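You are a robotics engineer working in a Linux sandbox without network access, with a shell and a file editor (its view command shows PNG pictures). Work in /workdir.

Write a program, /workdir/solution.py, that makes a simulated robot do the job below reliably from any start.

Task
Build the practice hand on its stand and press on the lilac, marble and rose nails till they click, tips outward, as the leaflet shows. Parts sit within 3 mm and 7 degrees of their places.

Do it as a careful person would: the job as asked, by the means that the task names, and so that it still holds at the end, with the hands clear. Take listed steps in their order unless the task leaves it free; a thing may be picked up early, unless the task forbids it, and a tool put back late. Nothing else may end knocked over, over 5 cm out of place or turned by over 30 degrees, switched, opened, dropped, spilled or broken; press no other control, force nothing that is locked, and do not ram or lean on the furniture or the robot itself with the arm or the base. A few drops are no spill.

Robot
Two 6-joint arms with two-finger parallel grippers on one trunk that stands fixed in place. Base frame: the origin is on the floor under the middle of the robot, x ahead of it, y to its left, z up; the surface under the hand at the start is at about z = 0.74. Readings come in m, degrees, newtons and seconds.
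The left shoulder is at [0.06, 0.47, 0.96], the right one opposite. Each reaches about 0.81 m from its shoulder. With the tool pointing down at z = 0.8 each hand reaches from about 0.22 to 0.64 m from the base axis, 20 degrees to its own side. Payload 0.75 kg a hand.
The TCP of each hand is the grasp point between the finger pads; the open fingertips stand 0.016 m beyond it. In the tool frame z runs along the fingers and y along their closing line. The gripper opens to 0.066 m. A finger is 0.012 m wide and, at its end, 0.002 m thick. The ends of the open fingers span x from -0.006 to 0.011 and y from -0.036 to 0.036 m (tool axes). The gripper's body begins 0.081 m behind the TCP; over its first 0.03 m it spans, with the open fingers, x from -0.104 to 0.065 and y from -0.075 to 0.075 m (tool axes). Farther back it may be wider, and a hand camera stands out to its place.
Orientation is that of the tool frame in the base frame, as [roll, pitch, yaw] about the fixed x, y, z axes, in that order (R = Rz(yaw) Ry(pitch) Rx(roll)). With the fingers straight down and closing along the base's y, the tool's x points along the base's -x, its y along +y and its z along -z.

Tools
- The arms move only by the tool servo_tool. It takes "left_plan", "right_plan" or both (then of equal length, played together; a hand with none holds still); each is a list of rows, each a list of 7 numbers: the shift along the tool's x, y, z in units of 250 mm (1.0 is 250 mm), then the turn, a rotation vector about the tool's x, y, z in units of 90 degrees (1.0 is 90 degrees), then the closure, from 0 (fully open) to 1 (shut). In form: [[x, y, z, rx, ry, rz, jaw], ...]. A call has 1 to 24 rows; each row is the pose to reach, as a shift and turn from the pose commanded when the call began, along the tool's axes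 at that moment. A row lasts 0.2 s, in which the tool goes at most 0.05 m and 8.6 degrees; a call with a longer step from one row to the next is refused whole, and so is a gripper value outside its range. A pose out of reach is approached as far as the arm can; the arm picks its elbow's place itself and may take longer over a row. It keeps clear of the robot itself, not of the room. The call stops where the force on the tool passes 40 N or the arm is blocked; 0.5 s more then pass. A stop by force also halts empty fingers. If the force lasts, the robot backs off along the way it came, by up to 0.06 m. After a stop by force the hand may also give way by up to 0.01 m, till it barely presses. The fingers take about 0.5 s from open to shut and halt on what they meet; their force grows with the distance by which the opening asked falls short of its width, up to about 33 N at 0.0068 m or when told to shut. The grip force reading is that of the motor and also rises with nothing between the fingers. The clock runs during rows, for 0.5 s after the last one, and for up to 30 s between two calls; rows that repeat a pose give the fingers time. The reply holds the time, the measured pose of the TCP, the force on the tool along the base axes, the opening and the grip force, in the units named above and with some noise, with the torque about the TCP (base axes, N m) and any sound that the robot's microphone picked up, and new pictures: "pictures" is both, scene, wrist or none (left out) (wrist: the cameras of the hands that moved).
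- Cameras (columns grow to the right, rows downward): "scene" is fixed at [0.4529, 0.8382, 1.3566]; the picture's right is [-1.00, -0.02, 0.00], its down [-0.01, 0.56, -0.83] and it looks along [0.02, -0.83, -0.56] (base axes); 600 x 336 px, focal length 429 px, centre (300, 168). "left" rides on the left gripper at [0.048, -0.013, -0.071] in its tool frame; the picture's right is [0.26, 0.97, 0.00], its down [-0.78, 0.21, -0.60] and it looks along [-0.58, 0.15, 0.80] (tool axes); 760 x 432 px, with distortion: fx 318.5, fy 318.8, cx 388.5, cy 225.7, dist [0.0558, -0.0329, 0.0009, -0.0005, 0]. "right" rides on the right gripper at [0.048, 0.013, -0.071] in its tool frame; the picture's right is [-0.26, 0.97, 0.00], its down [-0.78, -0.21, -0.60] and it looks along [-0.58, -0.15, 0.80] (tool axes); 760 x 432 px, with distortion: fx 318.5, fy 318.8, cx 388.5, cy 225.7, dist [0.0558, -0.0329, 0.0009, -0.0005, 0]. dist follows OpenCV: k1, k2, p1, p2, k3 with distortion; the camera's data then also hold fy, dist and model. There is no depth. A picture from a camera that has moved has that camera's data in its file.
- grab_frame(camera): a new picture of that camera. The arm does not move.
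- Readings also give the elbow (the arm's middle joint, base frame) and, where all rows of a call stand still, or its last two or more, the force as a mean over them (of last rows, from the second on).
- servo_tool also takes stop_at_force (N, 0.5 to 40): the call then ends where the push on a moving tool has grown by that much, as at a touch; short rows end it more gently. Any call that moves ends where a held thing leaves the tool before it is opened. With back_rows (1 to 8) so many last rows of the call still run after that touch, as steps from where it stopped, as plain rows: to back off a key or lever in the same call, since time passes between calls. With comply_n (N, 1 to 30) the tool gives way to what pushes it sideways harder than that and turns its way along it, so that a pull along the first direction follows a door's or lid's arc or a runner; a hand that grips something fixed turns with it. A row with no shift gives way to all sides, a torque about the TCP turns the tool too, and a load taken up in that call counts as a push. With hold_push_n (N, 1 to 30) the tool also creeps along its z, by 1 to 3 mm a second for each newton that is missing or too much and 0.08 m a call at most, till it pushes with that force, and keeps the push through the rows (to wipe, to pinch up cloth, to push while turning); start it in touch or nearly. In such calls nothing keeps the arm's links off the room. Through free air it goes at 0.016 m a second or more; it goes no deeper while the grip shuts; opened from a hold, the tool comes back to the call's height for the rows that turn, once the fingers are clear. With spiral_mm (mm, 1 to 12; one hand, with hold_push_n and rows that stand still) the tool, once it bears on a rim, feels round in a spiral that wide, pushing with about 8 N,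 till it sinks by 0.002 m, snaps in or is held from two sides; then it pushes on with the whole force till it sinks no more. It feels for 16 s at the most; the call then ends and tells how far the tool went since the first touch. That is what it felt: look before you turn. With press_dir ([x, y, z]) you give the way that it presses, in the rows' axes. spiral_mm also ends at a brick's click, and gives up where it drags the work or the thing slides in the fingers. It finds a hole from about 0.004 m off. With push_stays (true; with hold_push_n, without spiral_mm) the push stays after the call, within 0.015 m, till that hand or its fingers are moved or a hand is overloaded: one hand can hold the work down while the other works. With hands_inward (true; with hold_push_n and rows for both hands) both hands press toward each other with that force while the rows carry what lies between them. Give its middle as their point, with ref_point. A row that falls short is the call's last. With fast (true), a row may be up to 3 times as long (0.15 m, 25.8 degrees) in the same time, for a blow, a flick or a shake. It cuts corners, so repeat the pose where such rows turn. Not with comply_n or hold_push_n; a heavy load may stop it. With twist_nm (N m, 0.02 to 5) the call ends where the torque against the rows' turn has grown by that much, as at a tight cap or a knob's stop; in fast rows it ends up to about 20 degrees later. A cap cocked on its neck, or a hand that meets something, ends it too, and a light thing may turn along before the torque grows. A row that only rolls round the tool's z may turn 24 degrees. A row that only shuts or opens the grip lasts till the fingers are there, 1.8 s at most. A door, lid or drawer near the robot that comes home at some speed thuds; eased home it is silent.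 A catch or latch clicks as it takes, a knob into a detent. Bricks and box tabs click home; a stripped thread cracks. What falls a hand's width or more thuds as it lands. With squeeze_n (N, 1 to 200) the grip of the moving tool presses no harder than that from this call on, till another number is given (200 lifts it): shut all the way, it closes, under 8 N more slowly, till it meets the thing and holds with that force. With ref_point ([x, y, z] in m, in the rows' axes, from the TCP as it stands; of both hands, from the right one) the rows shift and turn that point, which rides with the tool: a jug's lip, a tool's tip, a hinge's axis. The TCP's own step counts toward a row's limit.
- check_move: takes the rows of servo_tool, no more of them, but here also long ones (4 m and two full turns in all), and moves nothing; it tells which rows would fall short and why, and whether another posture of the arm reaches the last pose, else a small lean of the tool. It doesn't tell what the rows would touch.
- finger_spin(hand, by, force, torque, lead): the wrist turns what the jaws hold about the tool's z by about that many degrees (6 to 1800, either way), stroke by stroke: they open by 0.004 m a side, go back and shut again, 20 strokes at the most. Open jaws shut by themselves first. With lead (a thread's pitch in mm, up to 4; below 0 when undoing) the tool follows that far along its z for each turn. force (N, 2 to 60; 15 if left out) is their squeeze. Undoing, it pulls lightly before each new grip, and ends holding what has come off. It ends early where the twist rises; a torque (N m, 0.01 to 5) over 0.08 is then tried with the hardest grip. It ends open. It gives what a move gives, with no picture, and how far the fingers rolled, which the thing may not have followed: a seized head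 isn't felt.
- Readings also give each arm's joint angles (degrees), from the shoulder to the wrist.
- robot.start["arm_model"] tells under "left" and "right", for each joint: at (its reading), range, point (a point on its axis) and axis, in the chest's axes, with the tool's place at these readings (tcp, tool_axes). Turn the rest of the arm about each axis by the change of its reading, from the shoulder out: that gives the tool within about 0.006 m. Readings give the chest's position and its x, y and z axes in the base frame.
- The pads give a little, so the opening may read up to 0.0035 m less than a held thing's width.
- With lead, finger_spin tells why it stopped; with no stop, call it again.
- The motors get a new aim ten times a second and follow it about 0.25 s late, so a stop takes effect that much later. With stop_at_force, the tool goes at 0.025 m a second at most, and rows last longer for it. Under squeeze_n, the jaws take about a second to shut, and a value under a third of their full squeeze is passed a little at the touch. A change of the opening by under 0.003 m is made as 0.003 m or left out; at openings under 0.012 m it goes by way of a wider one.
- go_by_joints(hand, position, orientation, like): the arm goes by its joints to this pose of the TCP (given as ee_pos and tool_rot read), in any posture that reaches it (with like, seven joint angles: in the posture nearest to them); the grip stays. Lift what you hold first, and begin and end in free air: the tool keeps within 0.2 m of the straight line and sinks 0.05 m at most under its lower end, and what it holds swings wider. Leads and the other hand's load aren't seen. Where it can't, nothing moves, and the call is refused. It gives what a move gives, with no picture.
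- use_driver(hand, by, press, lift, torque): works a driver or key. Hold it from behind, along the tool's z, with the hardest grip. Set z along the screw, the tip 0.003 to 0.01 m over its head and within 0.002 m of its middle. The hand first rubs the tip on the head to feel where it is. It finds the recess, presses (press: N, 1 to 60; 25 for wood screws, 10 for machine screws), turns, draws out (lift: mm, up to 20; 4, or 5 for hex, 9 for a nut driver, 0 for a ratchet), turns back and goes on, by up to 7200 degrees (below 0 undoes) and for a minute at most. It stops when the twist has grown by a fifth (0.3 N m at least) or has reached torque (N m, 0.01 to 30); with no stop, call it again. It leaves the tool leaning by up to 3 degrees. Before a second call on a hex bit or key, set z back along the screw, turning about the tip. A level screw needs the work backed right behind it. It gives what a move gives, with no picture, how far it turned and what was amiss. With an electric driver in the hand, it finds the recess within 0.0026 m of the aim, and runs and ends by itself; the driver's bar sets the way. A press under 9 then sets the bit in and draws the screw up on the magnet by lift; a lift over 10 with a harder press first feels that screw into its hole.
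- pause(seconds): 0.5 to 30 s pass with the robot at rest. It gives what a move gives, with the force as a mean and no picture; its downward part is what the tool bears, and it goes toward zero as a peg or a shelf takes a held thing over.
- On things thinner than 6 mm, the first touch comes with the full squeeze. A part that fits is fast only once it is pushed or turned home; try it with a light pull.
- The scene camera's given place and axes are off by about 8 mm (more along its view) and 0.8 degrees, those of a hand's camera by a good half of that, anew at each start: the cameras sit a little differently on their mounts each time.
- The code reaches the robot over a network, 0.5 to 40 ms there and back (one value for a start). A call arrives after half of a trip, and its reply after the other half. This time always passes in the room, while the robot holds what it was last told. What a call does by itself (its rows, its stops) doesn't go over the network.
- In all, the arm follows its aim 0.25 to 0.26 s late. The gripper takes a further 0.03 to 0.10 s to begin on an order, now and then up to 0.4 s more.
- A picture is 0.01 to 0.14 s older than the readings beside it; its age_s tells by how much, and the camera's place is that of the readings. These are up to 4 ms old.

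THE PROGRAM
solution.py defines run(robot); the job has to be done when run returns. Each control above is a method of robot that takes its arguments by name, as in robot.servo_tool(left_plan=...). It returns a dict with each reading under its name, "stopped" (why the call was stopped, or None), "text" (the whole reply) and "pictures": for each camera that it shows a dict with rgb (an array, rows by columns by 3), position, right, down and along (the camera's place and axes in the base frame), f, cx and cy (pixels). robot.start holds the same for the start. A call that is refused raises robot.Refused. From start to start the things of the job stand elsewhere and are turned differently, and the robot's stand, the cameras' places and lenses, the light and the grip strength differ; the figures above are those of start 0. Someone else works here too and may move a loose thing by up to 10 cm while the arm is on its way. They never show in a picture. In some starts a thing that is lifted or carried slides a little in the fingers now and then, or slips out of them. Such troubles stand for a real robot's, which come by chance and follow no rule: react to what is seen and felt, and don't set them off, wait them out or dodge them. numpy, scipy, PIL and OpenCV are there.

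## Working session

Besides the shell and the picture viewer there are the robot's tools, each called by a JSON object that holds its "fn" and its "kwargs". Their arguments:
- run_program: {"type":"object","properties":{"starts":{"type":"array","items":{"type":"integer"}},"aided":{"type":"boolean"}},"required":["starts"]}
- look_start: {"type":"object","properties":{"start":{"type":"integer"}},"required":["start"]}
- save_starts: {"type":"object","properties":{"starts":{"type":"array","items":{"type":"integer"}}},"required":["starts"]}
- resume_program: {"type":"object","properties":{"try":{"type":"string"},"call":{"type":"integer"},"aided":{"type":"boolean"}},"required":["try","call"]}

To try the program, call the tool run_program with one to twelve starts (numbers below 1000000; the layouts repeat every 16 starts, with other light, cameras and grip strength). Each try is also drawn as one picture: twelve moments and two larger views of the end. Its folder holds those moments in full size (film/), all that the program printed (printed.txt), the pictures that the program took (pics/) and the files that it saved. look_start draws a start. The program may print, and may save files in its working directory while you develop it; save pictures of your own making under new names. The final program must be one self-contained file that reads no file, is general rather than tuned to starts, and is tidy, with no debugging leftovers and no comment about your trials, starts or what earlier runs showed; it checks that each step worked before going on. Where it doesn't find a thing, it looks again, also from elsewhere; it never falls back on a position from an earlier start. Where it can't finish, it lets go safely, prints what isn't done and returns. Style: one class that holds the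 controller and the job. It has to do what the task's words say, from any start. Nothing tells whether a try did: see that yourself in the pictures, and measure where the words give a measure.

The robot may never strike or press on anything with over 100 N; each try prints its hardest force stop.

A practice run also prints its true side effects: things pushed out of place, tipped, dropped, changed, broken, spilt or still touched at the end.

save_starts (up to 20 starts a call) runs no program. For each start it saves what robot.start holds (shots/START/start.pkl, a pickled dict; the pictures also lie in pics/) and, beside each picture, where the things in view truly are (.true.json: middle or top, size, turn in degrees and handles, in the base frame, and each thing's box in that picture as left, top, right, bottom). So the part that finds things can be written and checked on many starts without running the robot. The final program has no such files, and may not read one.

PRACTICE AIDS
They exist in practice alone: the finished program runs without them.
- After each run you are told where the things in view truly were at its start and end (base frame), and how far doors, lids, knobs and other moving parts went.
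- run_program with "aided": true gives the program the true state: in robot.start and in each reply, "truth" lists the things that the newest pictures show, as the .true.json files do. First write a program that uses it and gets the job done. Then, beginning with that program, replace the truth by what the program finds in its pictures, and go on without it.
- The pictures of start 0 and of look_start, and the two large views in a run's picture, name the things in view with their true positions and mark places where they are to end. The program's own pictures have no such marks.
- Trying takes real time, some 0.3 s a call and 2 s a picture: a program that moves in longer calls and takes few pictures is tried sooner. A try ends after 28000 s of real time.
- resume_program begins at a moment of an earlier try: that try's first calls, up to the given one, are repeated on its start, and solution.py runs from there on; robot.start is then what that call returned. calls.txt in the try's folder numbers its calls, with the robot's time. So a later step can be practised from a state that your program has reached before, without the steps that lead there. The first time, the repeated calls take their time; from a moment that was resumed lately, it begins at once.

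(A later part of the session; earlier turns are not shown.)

View /workdir/runs/105_start262/film.png

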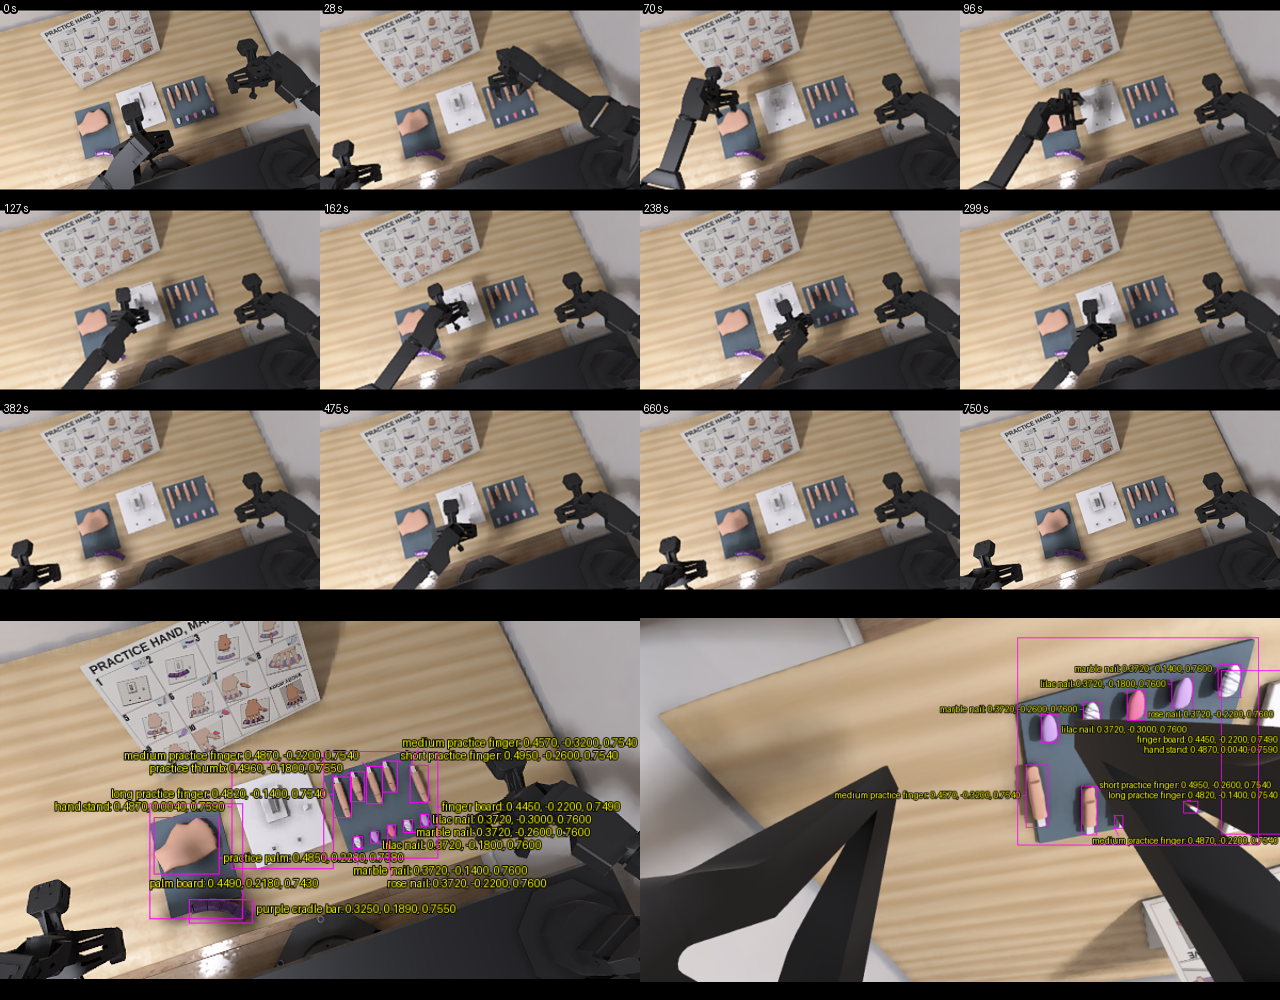

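```bash
cd /workdir && sed -n 1,175p src/h_job.py
```

```text
    # ------------------------------------------------------------ the job

    def work(self):
        return list(self.steps.values())[1:]

    def survey(self):
        """Looks over the table from several sides with each hand, which also calibrates the arms."""
        views = []
        for arm in self.arms:
            self.calibrate_camera(self.view_of(arm, self.robot.start['pictures'][arm.name]))
        self.park(self.left)
        for tour, arm in enumerate((self.right, self.left, self.right)):
            if tour == 2 and len(self.known()) >= len(self.things) - 1:
                break
            for x, y, distance, yaw, pitch in SURVEY:
                self.set_jaws(arm, 66 if yaw else 20)
                turn = spin('z', yaw * arm.side) @ spin('y', -pitch) @ DOWN
                self.travel(arm, self.aim_camera(arm, turn, (x, y * arm.side, TABLE), distance))
                views.append(self.snap(arm))
                self.calibrate_camera(views[-1])
                self.observe(views[-1])
                self.discover(views[-1])
            self.park(arm)
        for thing in self.known()[::-1]:
            if thing is not self.stand:
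                self.rest(thing)
        self.fixtures += [(POST, self.where(thing)) for thing in self.known() if self.on_post(thing)]
        self.map_table(views)

    def find(self, kind):
        """The loose things of a kind; looks for a lost one where it was last, and if none is known all over the table."""
        def found():
            return [thing for thing in self.known() if thing.kind is kind and not any(step.thing is thing and step.done for step in self.work())]

        places = list(product((0.33, 0.46, 0.58), (0.04, -0.12, -0.26, -0.4, 0.2, 0.36)))
        for last in [apply(T, kind.body.centre) for T in self.lost_at(kind)]:
            places.sort(key=lambda place: norm(place - last[:2]))
            for distance, yaw in (0.26, 0), (0.22, 80), (0.22, -60):
                if self.lost_at(kind):
                    self.inspect(last, distance, yaw)
        for thing in self.things:
            if not found() and kind.group == thing.kind.group == 'finger' and thing.parent is None and 0 <= self.trust_in(thing) < 1:
                self.identify(thing)
        for yaw, place in product((10, 80), places):
            if not found():
                self.inspect(place, 0.26, yaw)
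        if not found():
            raise LookupError(f'no {kind.name} is to be seen')
        return found()

    def place_stand(self):
        """Pulls the stand nearer, by its key or a bare peg, if the work on it would be hard to reach."""
        self.find(STAND)
        move, T = self.best_stand_shift(), self.where(self.stand)
        if not move.any():
            return
        grips = STAND.grips + ([] if self.steps['cradle bar'].done else PEG_GRIPS)
        costs = sum(self.strains(self.stand, grips, at) for at in (T, pose(move) @ T)) + [grip.cost for grip in grips]
        plan = self.cheapest(costs + [[20 * bool(arm.load)] for arm in self.arms], grips)
        if np.isinf(plan.cost):
            return
        if plan.arm.load:
            self.set_aside(plan.arm)
            return self.place_stand()
        self.grasp(self.stand, plan)
        self.move(plan.arm, pose(move * (1 + 0.005 / norm(move))) @ self.tool(plan.arm), 5)
        self.let_go(plan.arm)
        self.declare(self.stand, pose([*self.stand.T[:2, 3], TABLE]) @ spin('z', heading(self.stand.T)), FLAT / 2)
        self.review(plan.arm)

    def misfit(self, step, thing):
        """A part's shift (mm) and turn (degrees) from its seat."""
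        return to_twist(inv(self.seat_of(step)) @ self.where(thing)) / spread(1, 1)

    def engaged(self, step, thing):
        """Whether a finger has its peg in its socket, or a nail lies on its finger."""
        off = self.misfit(step, thing)
        if step.kind.group == 'nail':
            return norm(off[:2]) < 8 and off[2] < 3
        return step.kind.group == 'finger' and -step.fit.depth + 2 < off[1] < 5 and norm(off[[0, 2]]) < 5 and norm(off[3:]) < 15

    def choose(self, step):
        """The loose part to use for a step, once it is clear what it is and how it lies, and the plan for taking it."""
        for _ in range(6):
            things = self.find(step.kind)
            engaged = [thing for thing in things if self.engaged(step, thing)]
            strays = [thing for thing in things if step.kind.group in ('nail', 'cradle') and thing.last is not None]
            if strays:
                self.examine(strays[0])
                continue
            thing, plan = min(((thing, self.plan(step, thing)) for thing in engaged or things), key=lambda option: option[1].cost)
            if step.kind.group != 'finger' or engaged or thing.trust == 1:
                return thing, plan
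            self.identify(thing)
        raise Setback(f'the {step.kind.name} cannot be made out')

    def fetch(self, step):
        """Takes the part for a step in a grip that can fit it, by way of a free spot if need be."""
        for _ in range(4):
            thing, plan = self.choose(step)
            if np.isinf(plan.cost) or plan.cost + 3 * step.failures > 20 and self.hemmed_in(thing):
                self.push_out(thing)
                raise Setback(f'the {thing.kind.name} could not be gripped as it lay')
            low = self.lies_flat(thing) or thing.kind.group == 'finger' and self.middle(thing)[2] < TABLE + 0.025
            self.grasp(thing, plan)
            if low:
                self.draw_out(plan.arm)
            if plan.then:
                self.pass_over(thing, plan)
                return plan.then.arm
            if plan.put is None:
                return plan.arm
            self.put_down(plan.arm, plan.put)
        raise Setback(f'the {step.kind.name} does not come to lie as it should')

    def station(self, step, arm, offset):
        """The tool pose that has the held part this far (mm) from its seat."""
        return self.seat_of(step) @ shift(*offset) @ inv(arm.load.T)

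    def align(self, step, arm, offset, across, along, tries):
        """Brings the engaging point of the held part to a station, to so many millimetres across and along its way."""
        return self.settle(arm, self.station(step, arm, offset), apply(arm.load.T, np.array(step.fit.point) * MM),
                           np.where(step.fit.out, along, across), self.seat_of(step)[:3, :3], tries)

    def work_in_sight(self):
        return any(thing.seen for thing in (self.stand, *self.family(self.stand)))

    def watch(self, arm, play=0.0):
        """Looks at the held part and the stand, which may have slid by so many millimetres."""
        self.loosen(self.stand, spread((play, play, 0), (0, 0, play / 2)))
        self.look(arm)
        if not self.work_in_sight():
            raise Setback('the stand is not where it was')
        if arm.load.seen is False and arm.load.shown > 0.27:
            raise Setback(f'the {arm.load.kind.name} is not in the jaws as it was')

    def present(self, step, arm):
        """Carries the held part to the last station before its seat."""
        self.rise(arm, 15)
        self.look(arm)
        if np.isinf(self.strain(arm, self.station(step, arm, step.fit.way[1]), arm.width, self.obstacles(arm.load))):
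            self.set_aside(arm, step)
            raise Setback(f'the {step.kind.name} cannot be fitted as it lies in the jaws')
        for finger in self.family(self.stand):
            if finger.kind.group == 'finger':
                self.loosen(finger, FINGER_PLAY, shift(y=8))
        seen = False
        for go, offset, play in zip((self.travel, self.move), step.fit.way, (1, 0)):
            go(arm, self.station(step, arm, offset))
            self.watch(arm, play)
            seen = seen or step.on.thing.seen
        if step.kind.group == 'nail' and not seen:
            raise Setback(f'the {step.on.name} is not where it was')

    def gap(self, step, thing):
        """How far (mm) a part still has to go along its way."""
        off = self.misfit(step, thing)
        return (off[:3] + np.cross(off[3:] * DEG, step.fit.point)) @ step.fit.out

    def enter(self, step, arm):
        """Feels the held part into the mouth of its seat."""
        out, depth = step.fit.out, step.fit.depth
        for a, b in (0, 0), (0, 0), ((0, 1), (0, -1), (1, 0), (-1, 0))[step.failures % 4]:
            aside = 1.1 * np.array([a, b * abs(out[2]), b * abs(out[1])])
            aside[2] += self.align(step, arm, out * (depth + 2) + aside, 0.5, 1, 10) * (1 - out[2])
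            self.move(arm, self.station(step, arm, out * (depth - 2.5) + aside), 3)
            self.align(step, arm, out * (depth - 2.5) + aside, 0.6, 2, 3)
            self.move(arm, self.station(step, arm, out * (depth - 8)), 3)
            self.watch(arm, 2.5)
            if self.gap(step, arm.load) < depth - 4.2:
                return
            if abs(self.misfit(step, arm.load)[3]) > 8:
                break
            self.move(arm, self.station(step, arm, out * (depth + 2)), 3)
            self.watch(arm, 0.5)
```

```bash
cd /workdir && cat src/e_see.py; cat pv.py
```

```text
    # ------------------------------------------------------------ knowing where things are
    # One Kalman filter holds the errors of both arms and cameras and the pose of each thing in its parent's frame.

    def forget_play(self, arm, kept):
        """The local part of an arm's error changes as the arm moves."""
        slots = arm.slots[15:21]
        arm.errors[15:21] *= kept
        self.doubt[slots] *= kept
        self.doubt[:, slots] *= kept
        self.doubt[slots, slots] += (1 - kept ** 2) * WOBBLE ** 2

    def trace(self, item):
        """Pose of an arm's tool or of a thing, and how the filter's state twists it."""
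        A = np.zeros((6, len(self.doubt)))
        if item is None:
            return np.eye(4), A
        if item is self.left or item is self.right:
            A[:, item.slots] = self.error_basis(*self.chain(item, item.q))
            return self.tool(item), A
        if item.T is None:
            raise Setback(f'the {item.kind.name} is lost from sight')
        T, A = self.trace(item.parent)
        A = adjoint(inv(item.T)) @ A
        A[:, item.slots] += np.eye(6)
        return T @ item.T, A

    def where(self, thing):
        return self.trace(thing)[0]

    def middle(self, thing):
        return apply(self.where(thing), thing.kind.body.centre)

    def trace_camera(self, arm):
        T, A = self.trace(arm)
        mount = arm.mount @ from_twist(arm.errors[21:])
        A = adjoint(inv(mount)) @ A
        A[:, arm.slots[21:]] += np.eye(6)
        return T @ mount, A

    def correct(self, A, H, pull, noise):
        """Takes in evidence (information H, pull) about the twists A @ state, which also have their own noise."""
        gain = self.doubt @ A.T @ inv(np.eye(len(H)) + H @ (A @ self.doubt @ A.T + noise))
        step = gain @ pull
        self.doubt -= gain @ H @ A @ self.doubt
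        self.doubt = (self.doubt + self.doubt.T) / 2
        for arm in self.arms:
            arm.errors += step[arm.slots]
        for thing in self.known():
            thing.T = thing.T @ from_twist(step[thing.slots])

    def family(self, parent):
        """All things that move with a thing or an arm, or with None all those on the table."""
        children = [thing for thing in self.things if thing.T is not None and thing.parent is parent]
        return [member for child in children for member in (child, *self.family(child))]

    def known(self):
        return self.family(None) + self.family(self.left) + self.family(self.right)

    def lose(self, thing):
        thing.last = self.where(thing)
        thing.T = thing.parent = None

    def lost_at(self, kind):
        """The poses at which the lost things of a kind were last."""
        return [thing.last for thing in self.things if thing.kind is kind and thing.T is None and thing.last is not None]

    def loosen(self, thing, deviations, frame=None):
        """Allows for the thing having been moved, about its middle or about a frame given in its own."""
        about = adjoint(pose(thing.kind.body.centre) if frame is None else frame)
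        self.doubt[np.ix_(thing.slots, thing.slots)] += about * deviations ** 2 @ about.T

    def declare(self, thing, T, deviations, parent=None, frame=None):
        """Starts afresh on where a thing is."""
        thing.T, thing.parent = T, parent
        self.doubt[thing.slots] = self.doubt[:, thing.slots] = 0
        self.loosen(thing, deviations, frame)

    def hand_over(self, thing, parent):
        """From now on the thing moves with this parent."""
        (T, A), (base, B) = self.trace(thing), self.trace(parent)
        thing.T, thing.parent = inv(base) @ T, parent
        change = np.eye(len(self.doubt))
        change[thing.slots] = A - adjoint(inv(thing.T)) @ B
        self.doubt = change @ self.doubt @ change.T

    def rest(self, thing):
        """If a thing seems to lie flat on the table, a board, the stand or a post, takes that as exact."""
        T, A = self.trace(thing)
        A = (np.kron(np.eye(2), T[:3, :3]) @ A)[2:5]
        noise = np.diag([0.25 * MM, 0.5 * DEG, 0.5 * DEG]) ** 2
        doubt = A @ self.doubt @ A.T + noise
        tilt = np.cross(T[:3, 2], (0, 0, 1))[:2]
        heights = list(thing.kind.lies)
        if self.stand.T is not None and self.room(pose((*self.middle(thing)[:2], TABLE))[None, :3, 3], [(STAND.body, self.stand.T)]) < 10:
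            heights.append(heights[1] + 10)
        gaps = [np.r_[TABLE + height * MM - T[2, 3], tilt] for height in heights]
        odds = np.array([gap @ solve(doubt, gap) for gap in gaps])
        if T[2, 2] > 0.9 and odds.min() < 25 and np.sum(odds < max(odds.min() + 6, odds.min() ** 2 / 3)) == 1:
            self.correct(A, inv(noise), solve(noise, gaps[odds.argmin()]), 0)

    # ------------------------------------------------------------ seeing

    def snap(self, arm):
        reply = self.send(arm, [arm.aim], pictures='wrist')
        return self.view_of(arm, reply['pictures'].get(arm.name) or self.robot.grab_frame(camera=arm.name)['pictures'][arm.name])

    def view_of(self, arm, picture):
        arm.tint = arm.tint or camera_tint(picture['rgb'])
        view = develop(picture, arm.tint)
        view.arm, view.q, view.width = arm, arm.q, arm.width
        return view

    def jaws_in(self, camera, shapes, arms):
        return [(shapes[side], inv(camera) @ self.tool(arm) @ shift(y=side * arm.width / 2))
                for arm in arms for side in (1, -1)]

    def scene(self, camera, things):
        """The jaws and these things in a camera's frame."""
        return self.jaws_in(camera, JAW_COVERS, self.arms) + [(thing.kind.body, inv(camera) @ self.where(thing)) for thing in things]

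    def calibrate_camera(self, view):
        """Finds how the camera sits on its hand from the outline of the jaws."""
        arm = view.arm
        camera, camera_A = self.trace_camera(arm)
        tool, tool_A = self.trace(arm)
        jaws = self.jaws_in(camera, JAWS, [arm])
        A = np.vstack([adjoint(inv(T)) @ (adjoint(inv(camera) @ tool) @ tool_A - camera_A) for _, T in jaws])
        noise = np.diag(np.tile(spread(0.05, 0.05), 2) ** 2)
        fit = align(view, jaws, [], A @ self.doubt @ A.T + noise)
        if fit.hits.min() > 0.5:
            self.correct(A, fit.H, fit.pull, noise)

    def match(self, view, things, widely=False):
        """Fits things to a picture, from where they are believed to be."""
        camera, camera_A = self.trace_camera(view.arm)
        traced = [self.trace(thing) for thing in things]
        bodies = [(thing.kind.body, inv(camera) @ T) for thing, (T, _) in zip(things, traced)]
        A = np.vstack([own - adjoint(inv(T)) @ camera_A for (_, own), (_, T) in zip(traced, bodies)])
        noise = np.diag(np.tile(MODEL_SPREAD, len(things)) ** 2)
        others = [thing for thing in self.known() if not any(thing is one for one in things)]
        fit = align(view, bodies, self.scene(camera, others), A @ self.doubt @ A.T + noise, widely)
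        fit.evidence, fit.widely = (A, fit.H, fit.pull, noise), widely
        return fit

    def observe(self, view):
        """Refines all that is known by a picture; notes for each thing whether it was there (None: not in view)."""
        camera = self.trace_camera(view.arm)[0]
        scene = self.scene(camera, self.known())
        in_view = []
        for thing, (body, T) in zip(self.known(), scene[4:]):
            thing.seen = None
            if len(outline(view, body, T, scene).J) >= 15:
                in_view.append(thing)
        things = in_view
        while things:
            fit = self.match(view, things)
            if fit.score < 0.7:
                wide = self.match(view, things, True)
                fit = wide if wide.score > fit.score + 0.05 else fit
            for thing, hit, rim in zip(things, fit.hits, fit.rims):
                thing.hit, thing.shown, thing.seen = hit, rim.shown, bool(hit > 0.4)
                thing.trust = max(thing.trust, hit * (rim.shown > 0.8))
            if all(thing.seen for thing in things):
                self.correct(*fit.evidence)
                break
            things = [thing for thing in things if thing.seen]
        for thing in in_view:
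            if thing.hit < 0.55 and thing.shown > 0.25 and not any(arm.load is thing for arm in self.arms):
                self.follow_nudge(view, thing)
        for thing in in_view:
            if thing.T is not None and thing.parent is None and thing is not self.stand and not self.family(thing):
                if not thing.seen and thing.shown > 0.6 or self.is_double(thing):
                    self.lose(thing)

    def follow_nudge(self, view, thing):
        """Tries whether a thing that fits its picture badly has been pushed a little."""
        before = self.doubt.copy()
        self.loosen(thing, spread((2.5, 2.5, 0.3), (0.3, 0.3, 3)))
        fit = self.match(view, [thing], True)
        if fit.hits[0] > max(thing.hit + 0.12, 0.55):
            self.correct(*fit.evidence)
            thing.hit, thing.seen = fit.hits[0], True
        else:
            self.doubt = before

    def is_double(self, thing):
        """Whether a thing is believed to lie where a like thing, which fits better, is."""
        middles = apply(self.where(thing), thing.kind.body.middles)
        return any(other is not thing and other.kind.group == thing.kind.group and other.seen and other.hit >= thing.hit
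                   and distance_to(other.kind.body, apply(inv(self.where(other)), middles)) < -MM for other in self.known())

    def look(self, arm):
        view = self.snap(arm)
        if arm.load:
            self.follow_load(view)
        self.observe(view)
        self.discover(view)
        return view

    def try_pose(self, view, thing, kind, T, deviations, parent=None, frame=None):
        """How well a picture bears out that a thing is of this kind and at about this pose; changes nothing."""
        kept = thing.kind, thing.T, thing.parent, self.doubt.copy()
        thing.kind = kind
        self.declare(thing, T, deviations, parent, frame)
        fit = max((self.match(view, [thing, *self.family(thing)], widely) for widely in {False, kind is STAND}), key=SCORE)
        rim = fit.rims[0]
        score = np.mean([hit for hit, own in zip(fit.hits, fit.rims) if len(own.J) > 15]) if len(rim.J) > 15 else 0
        if kind is STAND and score and len(fit.rims) == 1:
            marks = rim.tone == GREY
            found = nearest_edge(*find_edges(view, rim, 4), np.zeros(len(marks)), 2.0)[1][marks]
            score = min(score, 0.2 + found.sum() / max(len(found), 20))
        middle = apply(self.where(thing) @ from_twist(fit.twists[0]), kind.body.centre)
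        thing.kind, thing.T, thing.parent, self.doubt = kept
        return Bag(score=score, shown=rim.shown, T=T, fitted=T @ from_twist(fit.twists[0]), kind=kind, middle=middle,
                   view=view, widely=fit.widely)

    def try_variants(self, view, thing, kind):
        """Tries a loose thing as one of this kind, as it is believed to lie and in the poses that look much alike."""
        T = thing.T @ pose(thing.kind.body.centre - kind.body.centre)
        return [self.try_pose(view, thing, kind, T @ variant, kind.doubt / 2) for variant in (np.eye(4), *kind.variants)]

    def try_instead(self, view, thing, hit, poses, play, frame=None):
        """Takes the best of some other poses for a thing if a picture clearly prefers it."""
        best = max((self.try_pose(view, thing, thing.kind, T, play, thing.parent, frame) for T in poses), key=SCORE)
        if best.score > max(hit + 0.08, 0.58):
            self.declare(thing, best.fitted, play / 2, thing.parent, frame)
            thing.hit, thing.seen = best.score, True

    def follow_load(self, view):
        """Allows for a held thing having slid or swung between the pads."""
        thing = view.arm.load
        pads, play = inv(thing.T) @ TIP, spread((3, 0.4, 3), (1, 6, 1))
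        self.loosen(thing, play / (6 if thing.kind.group == 'nail' else 3), pads)
        fit = self.match(view, [thing])
        # a nail of which little outline shows fits many poses, so a somewhat worse fit says nothing
        hit, telling = fit.hits[0], thing.kind.group != 'nail' or fit.rims[0].shown > 0.6
        if hit < 0.45 or telling and hit < thing.hit - 0.06:
            slides = [shift(x=x) @ TIP @ spin('y', swing) @ inv(TIP) for x, swing in product((0, 7, -7), (0, 15, -15))]
            self.try_instead(view, thing, hit, [slide @ thing.T for slide in slides], play, pads)

    def look_at_seat(self, arm, step):
        """Looks at a part that has been let go on its seat, where a nail may have swung round."""
        view, thing = self.look(arm), step.thing
        if step.kind.group == 'nail' and thing.seen is not None and thing.hit < 0.62:
            turns = [thing.T @ spin('z', yaw) for yaw in range(-80, 81, 20)]
            self.try_instead(view, thing, thing.hit, turns, spread((3, 3, 1), (3, 3, 8)))

    def guesses(self, view, kind, most):
        """Poses at which a picture might show a missing thing; the far-fetched ones come with a score that they must beat."""
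        camera = self.trace_camera(view.arm)[0]
        scene = self.scene(camera, [thing for thing in self.known() if thing is not self.stand])
        found = [(T, 0.6) for T in self.lost_at(kind)]
        for glaring in {False, kind is PALM and view.glare.mean() > 0.01}:
            found += [(T, 0.55 * glaring) for T in candidates(view, camera, scene, kind, most, self.leaflet, glaring)]
        return found

    def discover(self, view):
        """Looks in a picture for things that have not been found; like things compete for each place."""
        for group in GROUPS:
            members = [thing for thing in self.things if thing.kind.group == group]
            spare = next((thing for thing in members if thing.T is None), None)
            if spare is None or self.leaflet is None and spare is not self.stand:
                continue
            trials, eye = [], self.trace_camera(view.arm)[0][:3, 3]
            for kind in kinds_like(spare.kind):
                for T, least in self.guesses(view, kind, len(members) + 1):
                    variants = [np.eye(4)] + (kind.variants if group != 'finger' else [])
                    *others, best = sorted((self.try_pose(view, spare, kind, T @ variant, kind.doubt) for variant in variants), key=SCORE)
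                    if best.score > (others[-1].score + 0.1 if kind is STAND else least):
                        trials.append(best)
            taken = [self.middle(thing) for thing in self.known() if thing.kind.group == group]
            for trial in sorted(trials, key=SCORE, reverse=True):
                sight = (trial.middle - eye) / norm(trial.middle - eye)
                if trial.score > 0.5 and all(norm(np.cross(sight, other - trial.middle)) > 0.014 for other in taken):
                    taken.append(trial.middle)
                    if trial.shown > (0.4 if len(members) == 1 else self.share_to_show(trial)):
                        self.adopt(trial)

    def share_to_show(self, trial):
        """How much of its outline has to show to tell a thing from like ones: less if it is lost, least where it was last."""
        away = [norm(apply(T, trial.kind.body.centre) - trial.middle) for T in self.lost_at(trial.kind)]
        if trial.score < 0.6 or not away:
            return 0.9
        return 0.4 if min(away) < 0.008 else 0.65 if trial.kind.group == 'nail' else 0.9

    def trust_in(self, thing):
        """How sure it is that a thing is what it is taken for: 1 once identified, else how well it has fitted a picture."""
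        return -1 if thing.T is None else thing.trust

    def adopt(self, trial):
        """Gives a place to a lost thing of the kind seen there, or to one that has fitted its own place worse."""
        loose = [thing for thing in self.things if thing.kind is trial.kind and thing.parent is None]
        thing = min(loose, key=self.trust_in, default=None)
        if thing and self.trust_in(thing) < trial.score - 0.06:
            self.declare(thing, trial.T, thing.kind.doubt)
            self.correct(*self.match(trial.view, [thing, *self.family(thing)], trial.widely).evidence)
            thing.seen, thing.hit, thing.trust, thing.shown = True, trial.score, trial.score, trial.shown
            if thing is self.stand and self.leaflet is None:
                self.leaflet = thing.T[:2, 3] + (0.12, 0.03)

    def map_table(self, views):
        """Finds the table's front edge and the boards on it."""
        grid = 0.003
        xs, ys = np.arange(0.14, 0.66, grid), np.arange(-0.42, 0.48, grid)
        floor = np.stack(np.broadcast_arrays(xs[:, None], ys, TABLE + 0.002), -1)
        votes = 0
        for view in views:
            mount = view.arm.mount @ from_twist(view.arm.errors[21:])
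            camera = self.true_chain(view.arm, view.q)[0] @ mount
            jaws = [(JAW_COVERS[side], inv(mount) @ shift(y=side * view.width / 2)) for side in (1, -1)]
            votes = votes + floor_votes(view, camera, jaws + [(body, inv(camera) @ T) for body, T in self.obstacles()], floor)
        ends = votes[0].sum(1) * (xs < 0.42)
        self.table_edge = xs[ends >= 0.6 * ends.max()].max()
        patches = cv2.morphologyEx(np.uint8((votes[1] > 0) & (xs[:, None] > self.table_edge)), cv2.MORPH_OPEN, np.ones((3, 3)))
        for contour in cv2.findContours(patches, cv2.RETR_EXTERNAL, cv2.CHAIN_APPROX_SIMPLE)[0]:
            corners = (cv2.boxPoints(cv2.minAreaRect(contour))[:, ::-1] * grid + (xs[0], ys[0])) / MM
            if cv2.contourArea(contour) * grid ** 2 > 0.005:
                self.fixtures.append((shape((prism(corners, TABLE / MM, TABLE / MM + 6), BOARD)), np.eye(4)))
import sys,glob,cv2,numpy as np,os
run,sc,cols=sys.argv[1],float(sys.argv[2]),int(sys.argv[3]);crop=None if sys.argv[4]=='-' else list(map(int,sys.argv[4].split(',')))
d=glob.glob('/workdir/runs/'+run+'*')[0]+'/pics/'
fs=sorted(glob.glob(d+'*.png'),key=lambda f:int(os.path.basename(f).split('_')[0]));num=lambda f:int(os.path.basename(f).split('_')[0])
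sel=[]
for a in sys.argv[5:]:
    lo,hi=(map(int,a.split('-')) if '-' in a else (int(a),int(a)));sel+=[f for f in fs if lo<=num(f)<=hi and 'scene' not in f]
ims=[]
for f in sel:
    im=cv2.imread(f)
    if crop: im=im[crop[1]:crop[3],crop[0]:crop[2]]
    im=np.ascontiguousarray(cv2.resize(im,None,fx=sc,fy=sc,interpolation=cv2.INTER_AREA if sc<1 else cv2.INTER_CUBIC)[::-1,::-1]);cv2.putText(im,os.path.basename(f)[:-4],(3,12),0,.45,(0,255,255),1,cv2.LINE_AA);ims.append(im)
while len(ims)%cols: ims.append(np.zeros_like(ims[0]))
cv2.imwrite('/workdir/v/a.png',np.vstack([np.hstack(ims[i:i+cols]) for i in range(0,len(ims),cols)]))
```

```bash
cd /workdir && python pv.py 105_start262 0.42 4 - 6-82; sed -n 175,420p src/h_job.py | grep -n "def \|Setback" ; grep -n "def install" -A75 src/h_job.py; cat devrun.py; ls
```

```text
2:        raise Setback(f'the {step.name} did not go in')
4:    def back_out(self, step, arm):
10:    def slide_in(self, step, arm):
16:            except Setback:
31:    def lay_on(self, step, arm):
43:            raise Setback(f'the {step.name} does not come to hang over its finger')
49:    def look_on_finger(self, step):
66:    def hold_palm(self, arm, palm, hold):
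77:    def press_on(self, step):
81:            raise Setback(f'the {step.name} cannot be pressed as the stand is placed')
94:            raise Setback(f'the {step.name} lies askew')
112:            raise Setback(f'the {step.name} did not click')
114:    def sits(self, step, tolerance=2.5):
120:    def install(self, step):
140:                    raise Setback(f'the {step.name} does not sit in its place')
146:    def trust_seat(self, step):
152:    def undo(self, step):
160:    def review(self, arm=None, yaw=45):
171:    def audit(self, arm=None, yaw=45):
182:    def recover(self, step):
200:    def next_step(self):
203:    def attempt(self, step, action):
214:            except Setback as trouble:
220:    def check(self, tolerance):
231:    def build(self):
239:    def withdraw(self, arm):
294:    def install(self, step):
295-        """Fits a part and makes sure that it sits; a nail that already lies in its place is only pressed on."""
296-        self.clicks = 0
297-        if step.kind.group == 'nail' and step.failures:
298-            self.look_on_finger(step)
299-        if not (step.thing and step.thing.parent is step.on.thing and step.thing.seen and self.sits(step)):
300-            self.undo(step)
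301-            if not any(later.done for later in self.work()[1:]) and not any(arm.load and arm.load.kind is PALM for arm in self.arms):
302-                self.place_stand()
303-            arm = next((arm for arm in self.arms if arm.load), None) or self.fetch(step)
304-            step.thing = arm.load
305-            if step.kind.group == 'nail':
306-                self.lay_on(step, arm)
307-            else:
308-                self.slide_in(step, arm)
309-            self.loosen(self.stand, spread((1, 1, 0), (0, 0, 0.5)))
310-            self.look_at_seat(arm, step)
311-            if not self.sits(step):
312-                self.review(arm)
313-                if not self.sits(step):
314-                    raise Setback(f'the {step.name} does not sit in its place')
315-        if step.kind.group == 'nail':
316-            self.press_on(step)
317-        step.done = True
318-        self.trust_seat(step)
319-
320-    def trust_seat(self, step):
321-        """Takes in that a part in its seat has little play."""
322-        A, noise = np.zeros((6, len(self.doubt))), np.diag(step.fit.play ** 2)
323-        A[:, step.thing.slots] = np.eye(6)
324-        self.correct(A, inv(noise), solve(noise, to_twist(inv(step.thing.T) @ step.seat)), 0)
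325-
326-    def undo(self, step):
327-        """Takes a part as loose again."""
328-        thing, step.thing, step.done = step.thing, None, False
329-        if thing and thing.parent is step.on.thing:
330-            self.hand_over(thing, None)
331-            if thing.seen is False:
332-                self.lose(thing)
333-
334-    def review(self, arm=None, yaw=45):
335-        """Looks at the stand and all that is on it from farther away."""
336-        if self.stand.T is not None:
337-            self.loosen(self.stand, FLAT / 3)
338-            for thing in self.family(self.stand):
339-                self.loosen(thing, spread(0.7, 1))
340-            self.inspect(apply(self.where(self.stand), (0, -0.03, 0)), 0.24, yaw, arm)
341-            if self.stand.seen is False and self.stand.shown > 0.6 or not self.work_in_sight():
342-                self.lose(self.stand)
343-        self.find(STAND)
344-
345-    def audit(self, arm=None, yaw=45):
346-        """Reviews the work; a fitted part that three looks from different sides miss has left its seat."""
347-        missed = [step for step in self.work() if step.done]
348-        for turn in (0, -50, 45):
349-            if missed or not turn:
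350-                self.review(arm, yaw + turn)
351-                missed = [step for step in missed if not step.thing.seen and (turn or step.thing.seen is False and step.thing.shown > 0.4)]
352-        for step in missed[::-1]:
353-            if not (step.kind.group == 'nail' and any(step.on is other for other in missed)):
354-                self.undo(step)
355-
356-    def recover(self, step):
357-        """Gets both hands clear after a setback; keeps a part in the jaws only for a second try."""
358-        if step.on and step.kind.group == 'nail' and self.clicks:
359-            step.done = True
360-        for arm in sorted(self.arms, key=lambda arm: apply(self.tool(arm), TIP[:3, 3])[0]):
361-            self.relax(arm)
362-            if arm.load is self.stand:
363-                self.let_go(arm)
364-            elif arm.load and self.engaged(step, arm.load):
365-                self.let_go(arm)
366-            elif apply(self.tool(arm), TIP[:3, 3])[2] < TABLE + 0.075:
367-                self.rise(arm, 30)
368-        for arm in self.arms:
369-            if arm.load and (arm.load.seen is False or step.failures % 3 == 0):
import sys; sys.path.insert(0,'/workdir')
from dv import *
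def run(robot):
    watch(HandBuilder(Tap(robot))).run()
__pycache__
an1.py
an10.py
an11.py
an12.py
an13.py
an14.py
an15.py
an16.py
an17.py
an18.py
an2.py
an3.py
an4.py
an5.py
an6.py
an7.py
an8.py
an9.py
bodyB.pkl
build.sh
bundle.py
cal.py
core.py
cov0.pkl
cov1.pkl
creep.pkl
dev.py
devdrop.py
devrun.py
dv.py
ed.py
fing.pkl
fit2.py
fitdev.py
fl.py
follow.pkl
job.py
lg.py
m_jaw.pkl
mode.txt
nail.pkl
o1.txt
o2.txt
old.tgz
ortho.py
palm.pkl
pics
probe.py
pv.py
rel.pkl
runs
shade.pkl
shade2.pkl
sheet.py
shots
show.py
solution.py
solution_fallback.py
solution_v17.py
src
src_v10
src_v11
src_v12
src_v13
src_v14
src_v15
src_v16
src_v17
src_v6
start0
t1.py
t10.py
t11.py
t12.py
t13.py
t2.py
t20.py
t21.py
t3.py
t4.py
t5.py
t6.py
t7.py
t8.py
t9.py
under.pkl
under2.pkl
up.py
v
zoom.py
```

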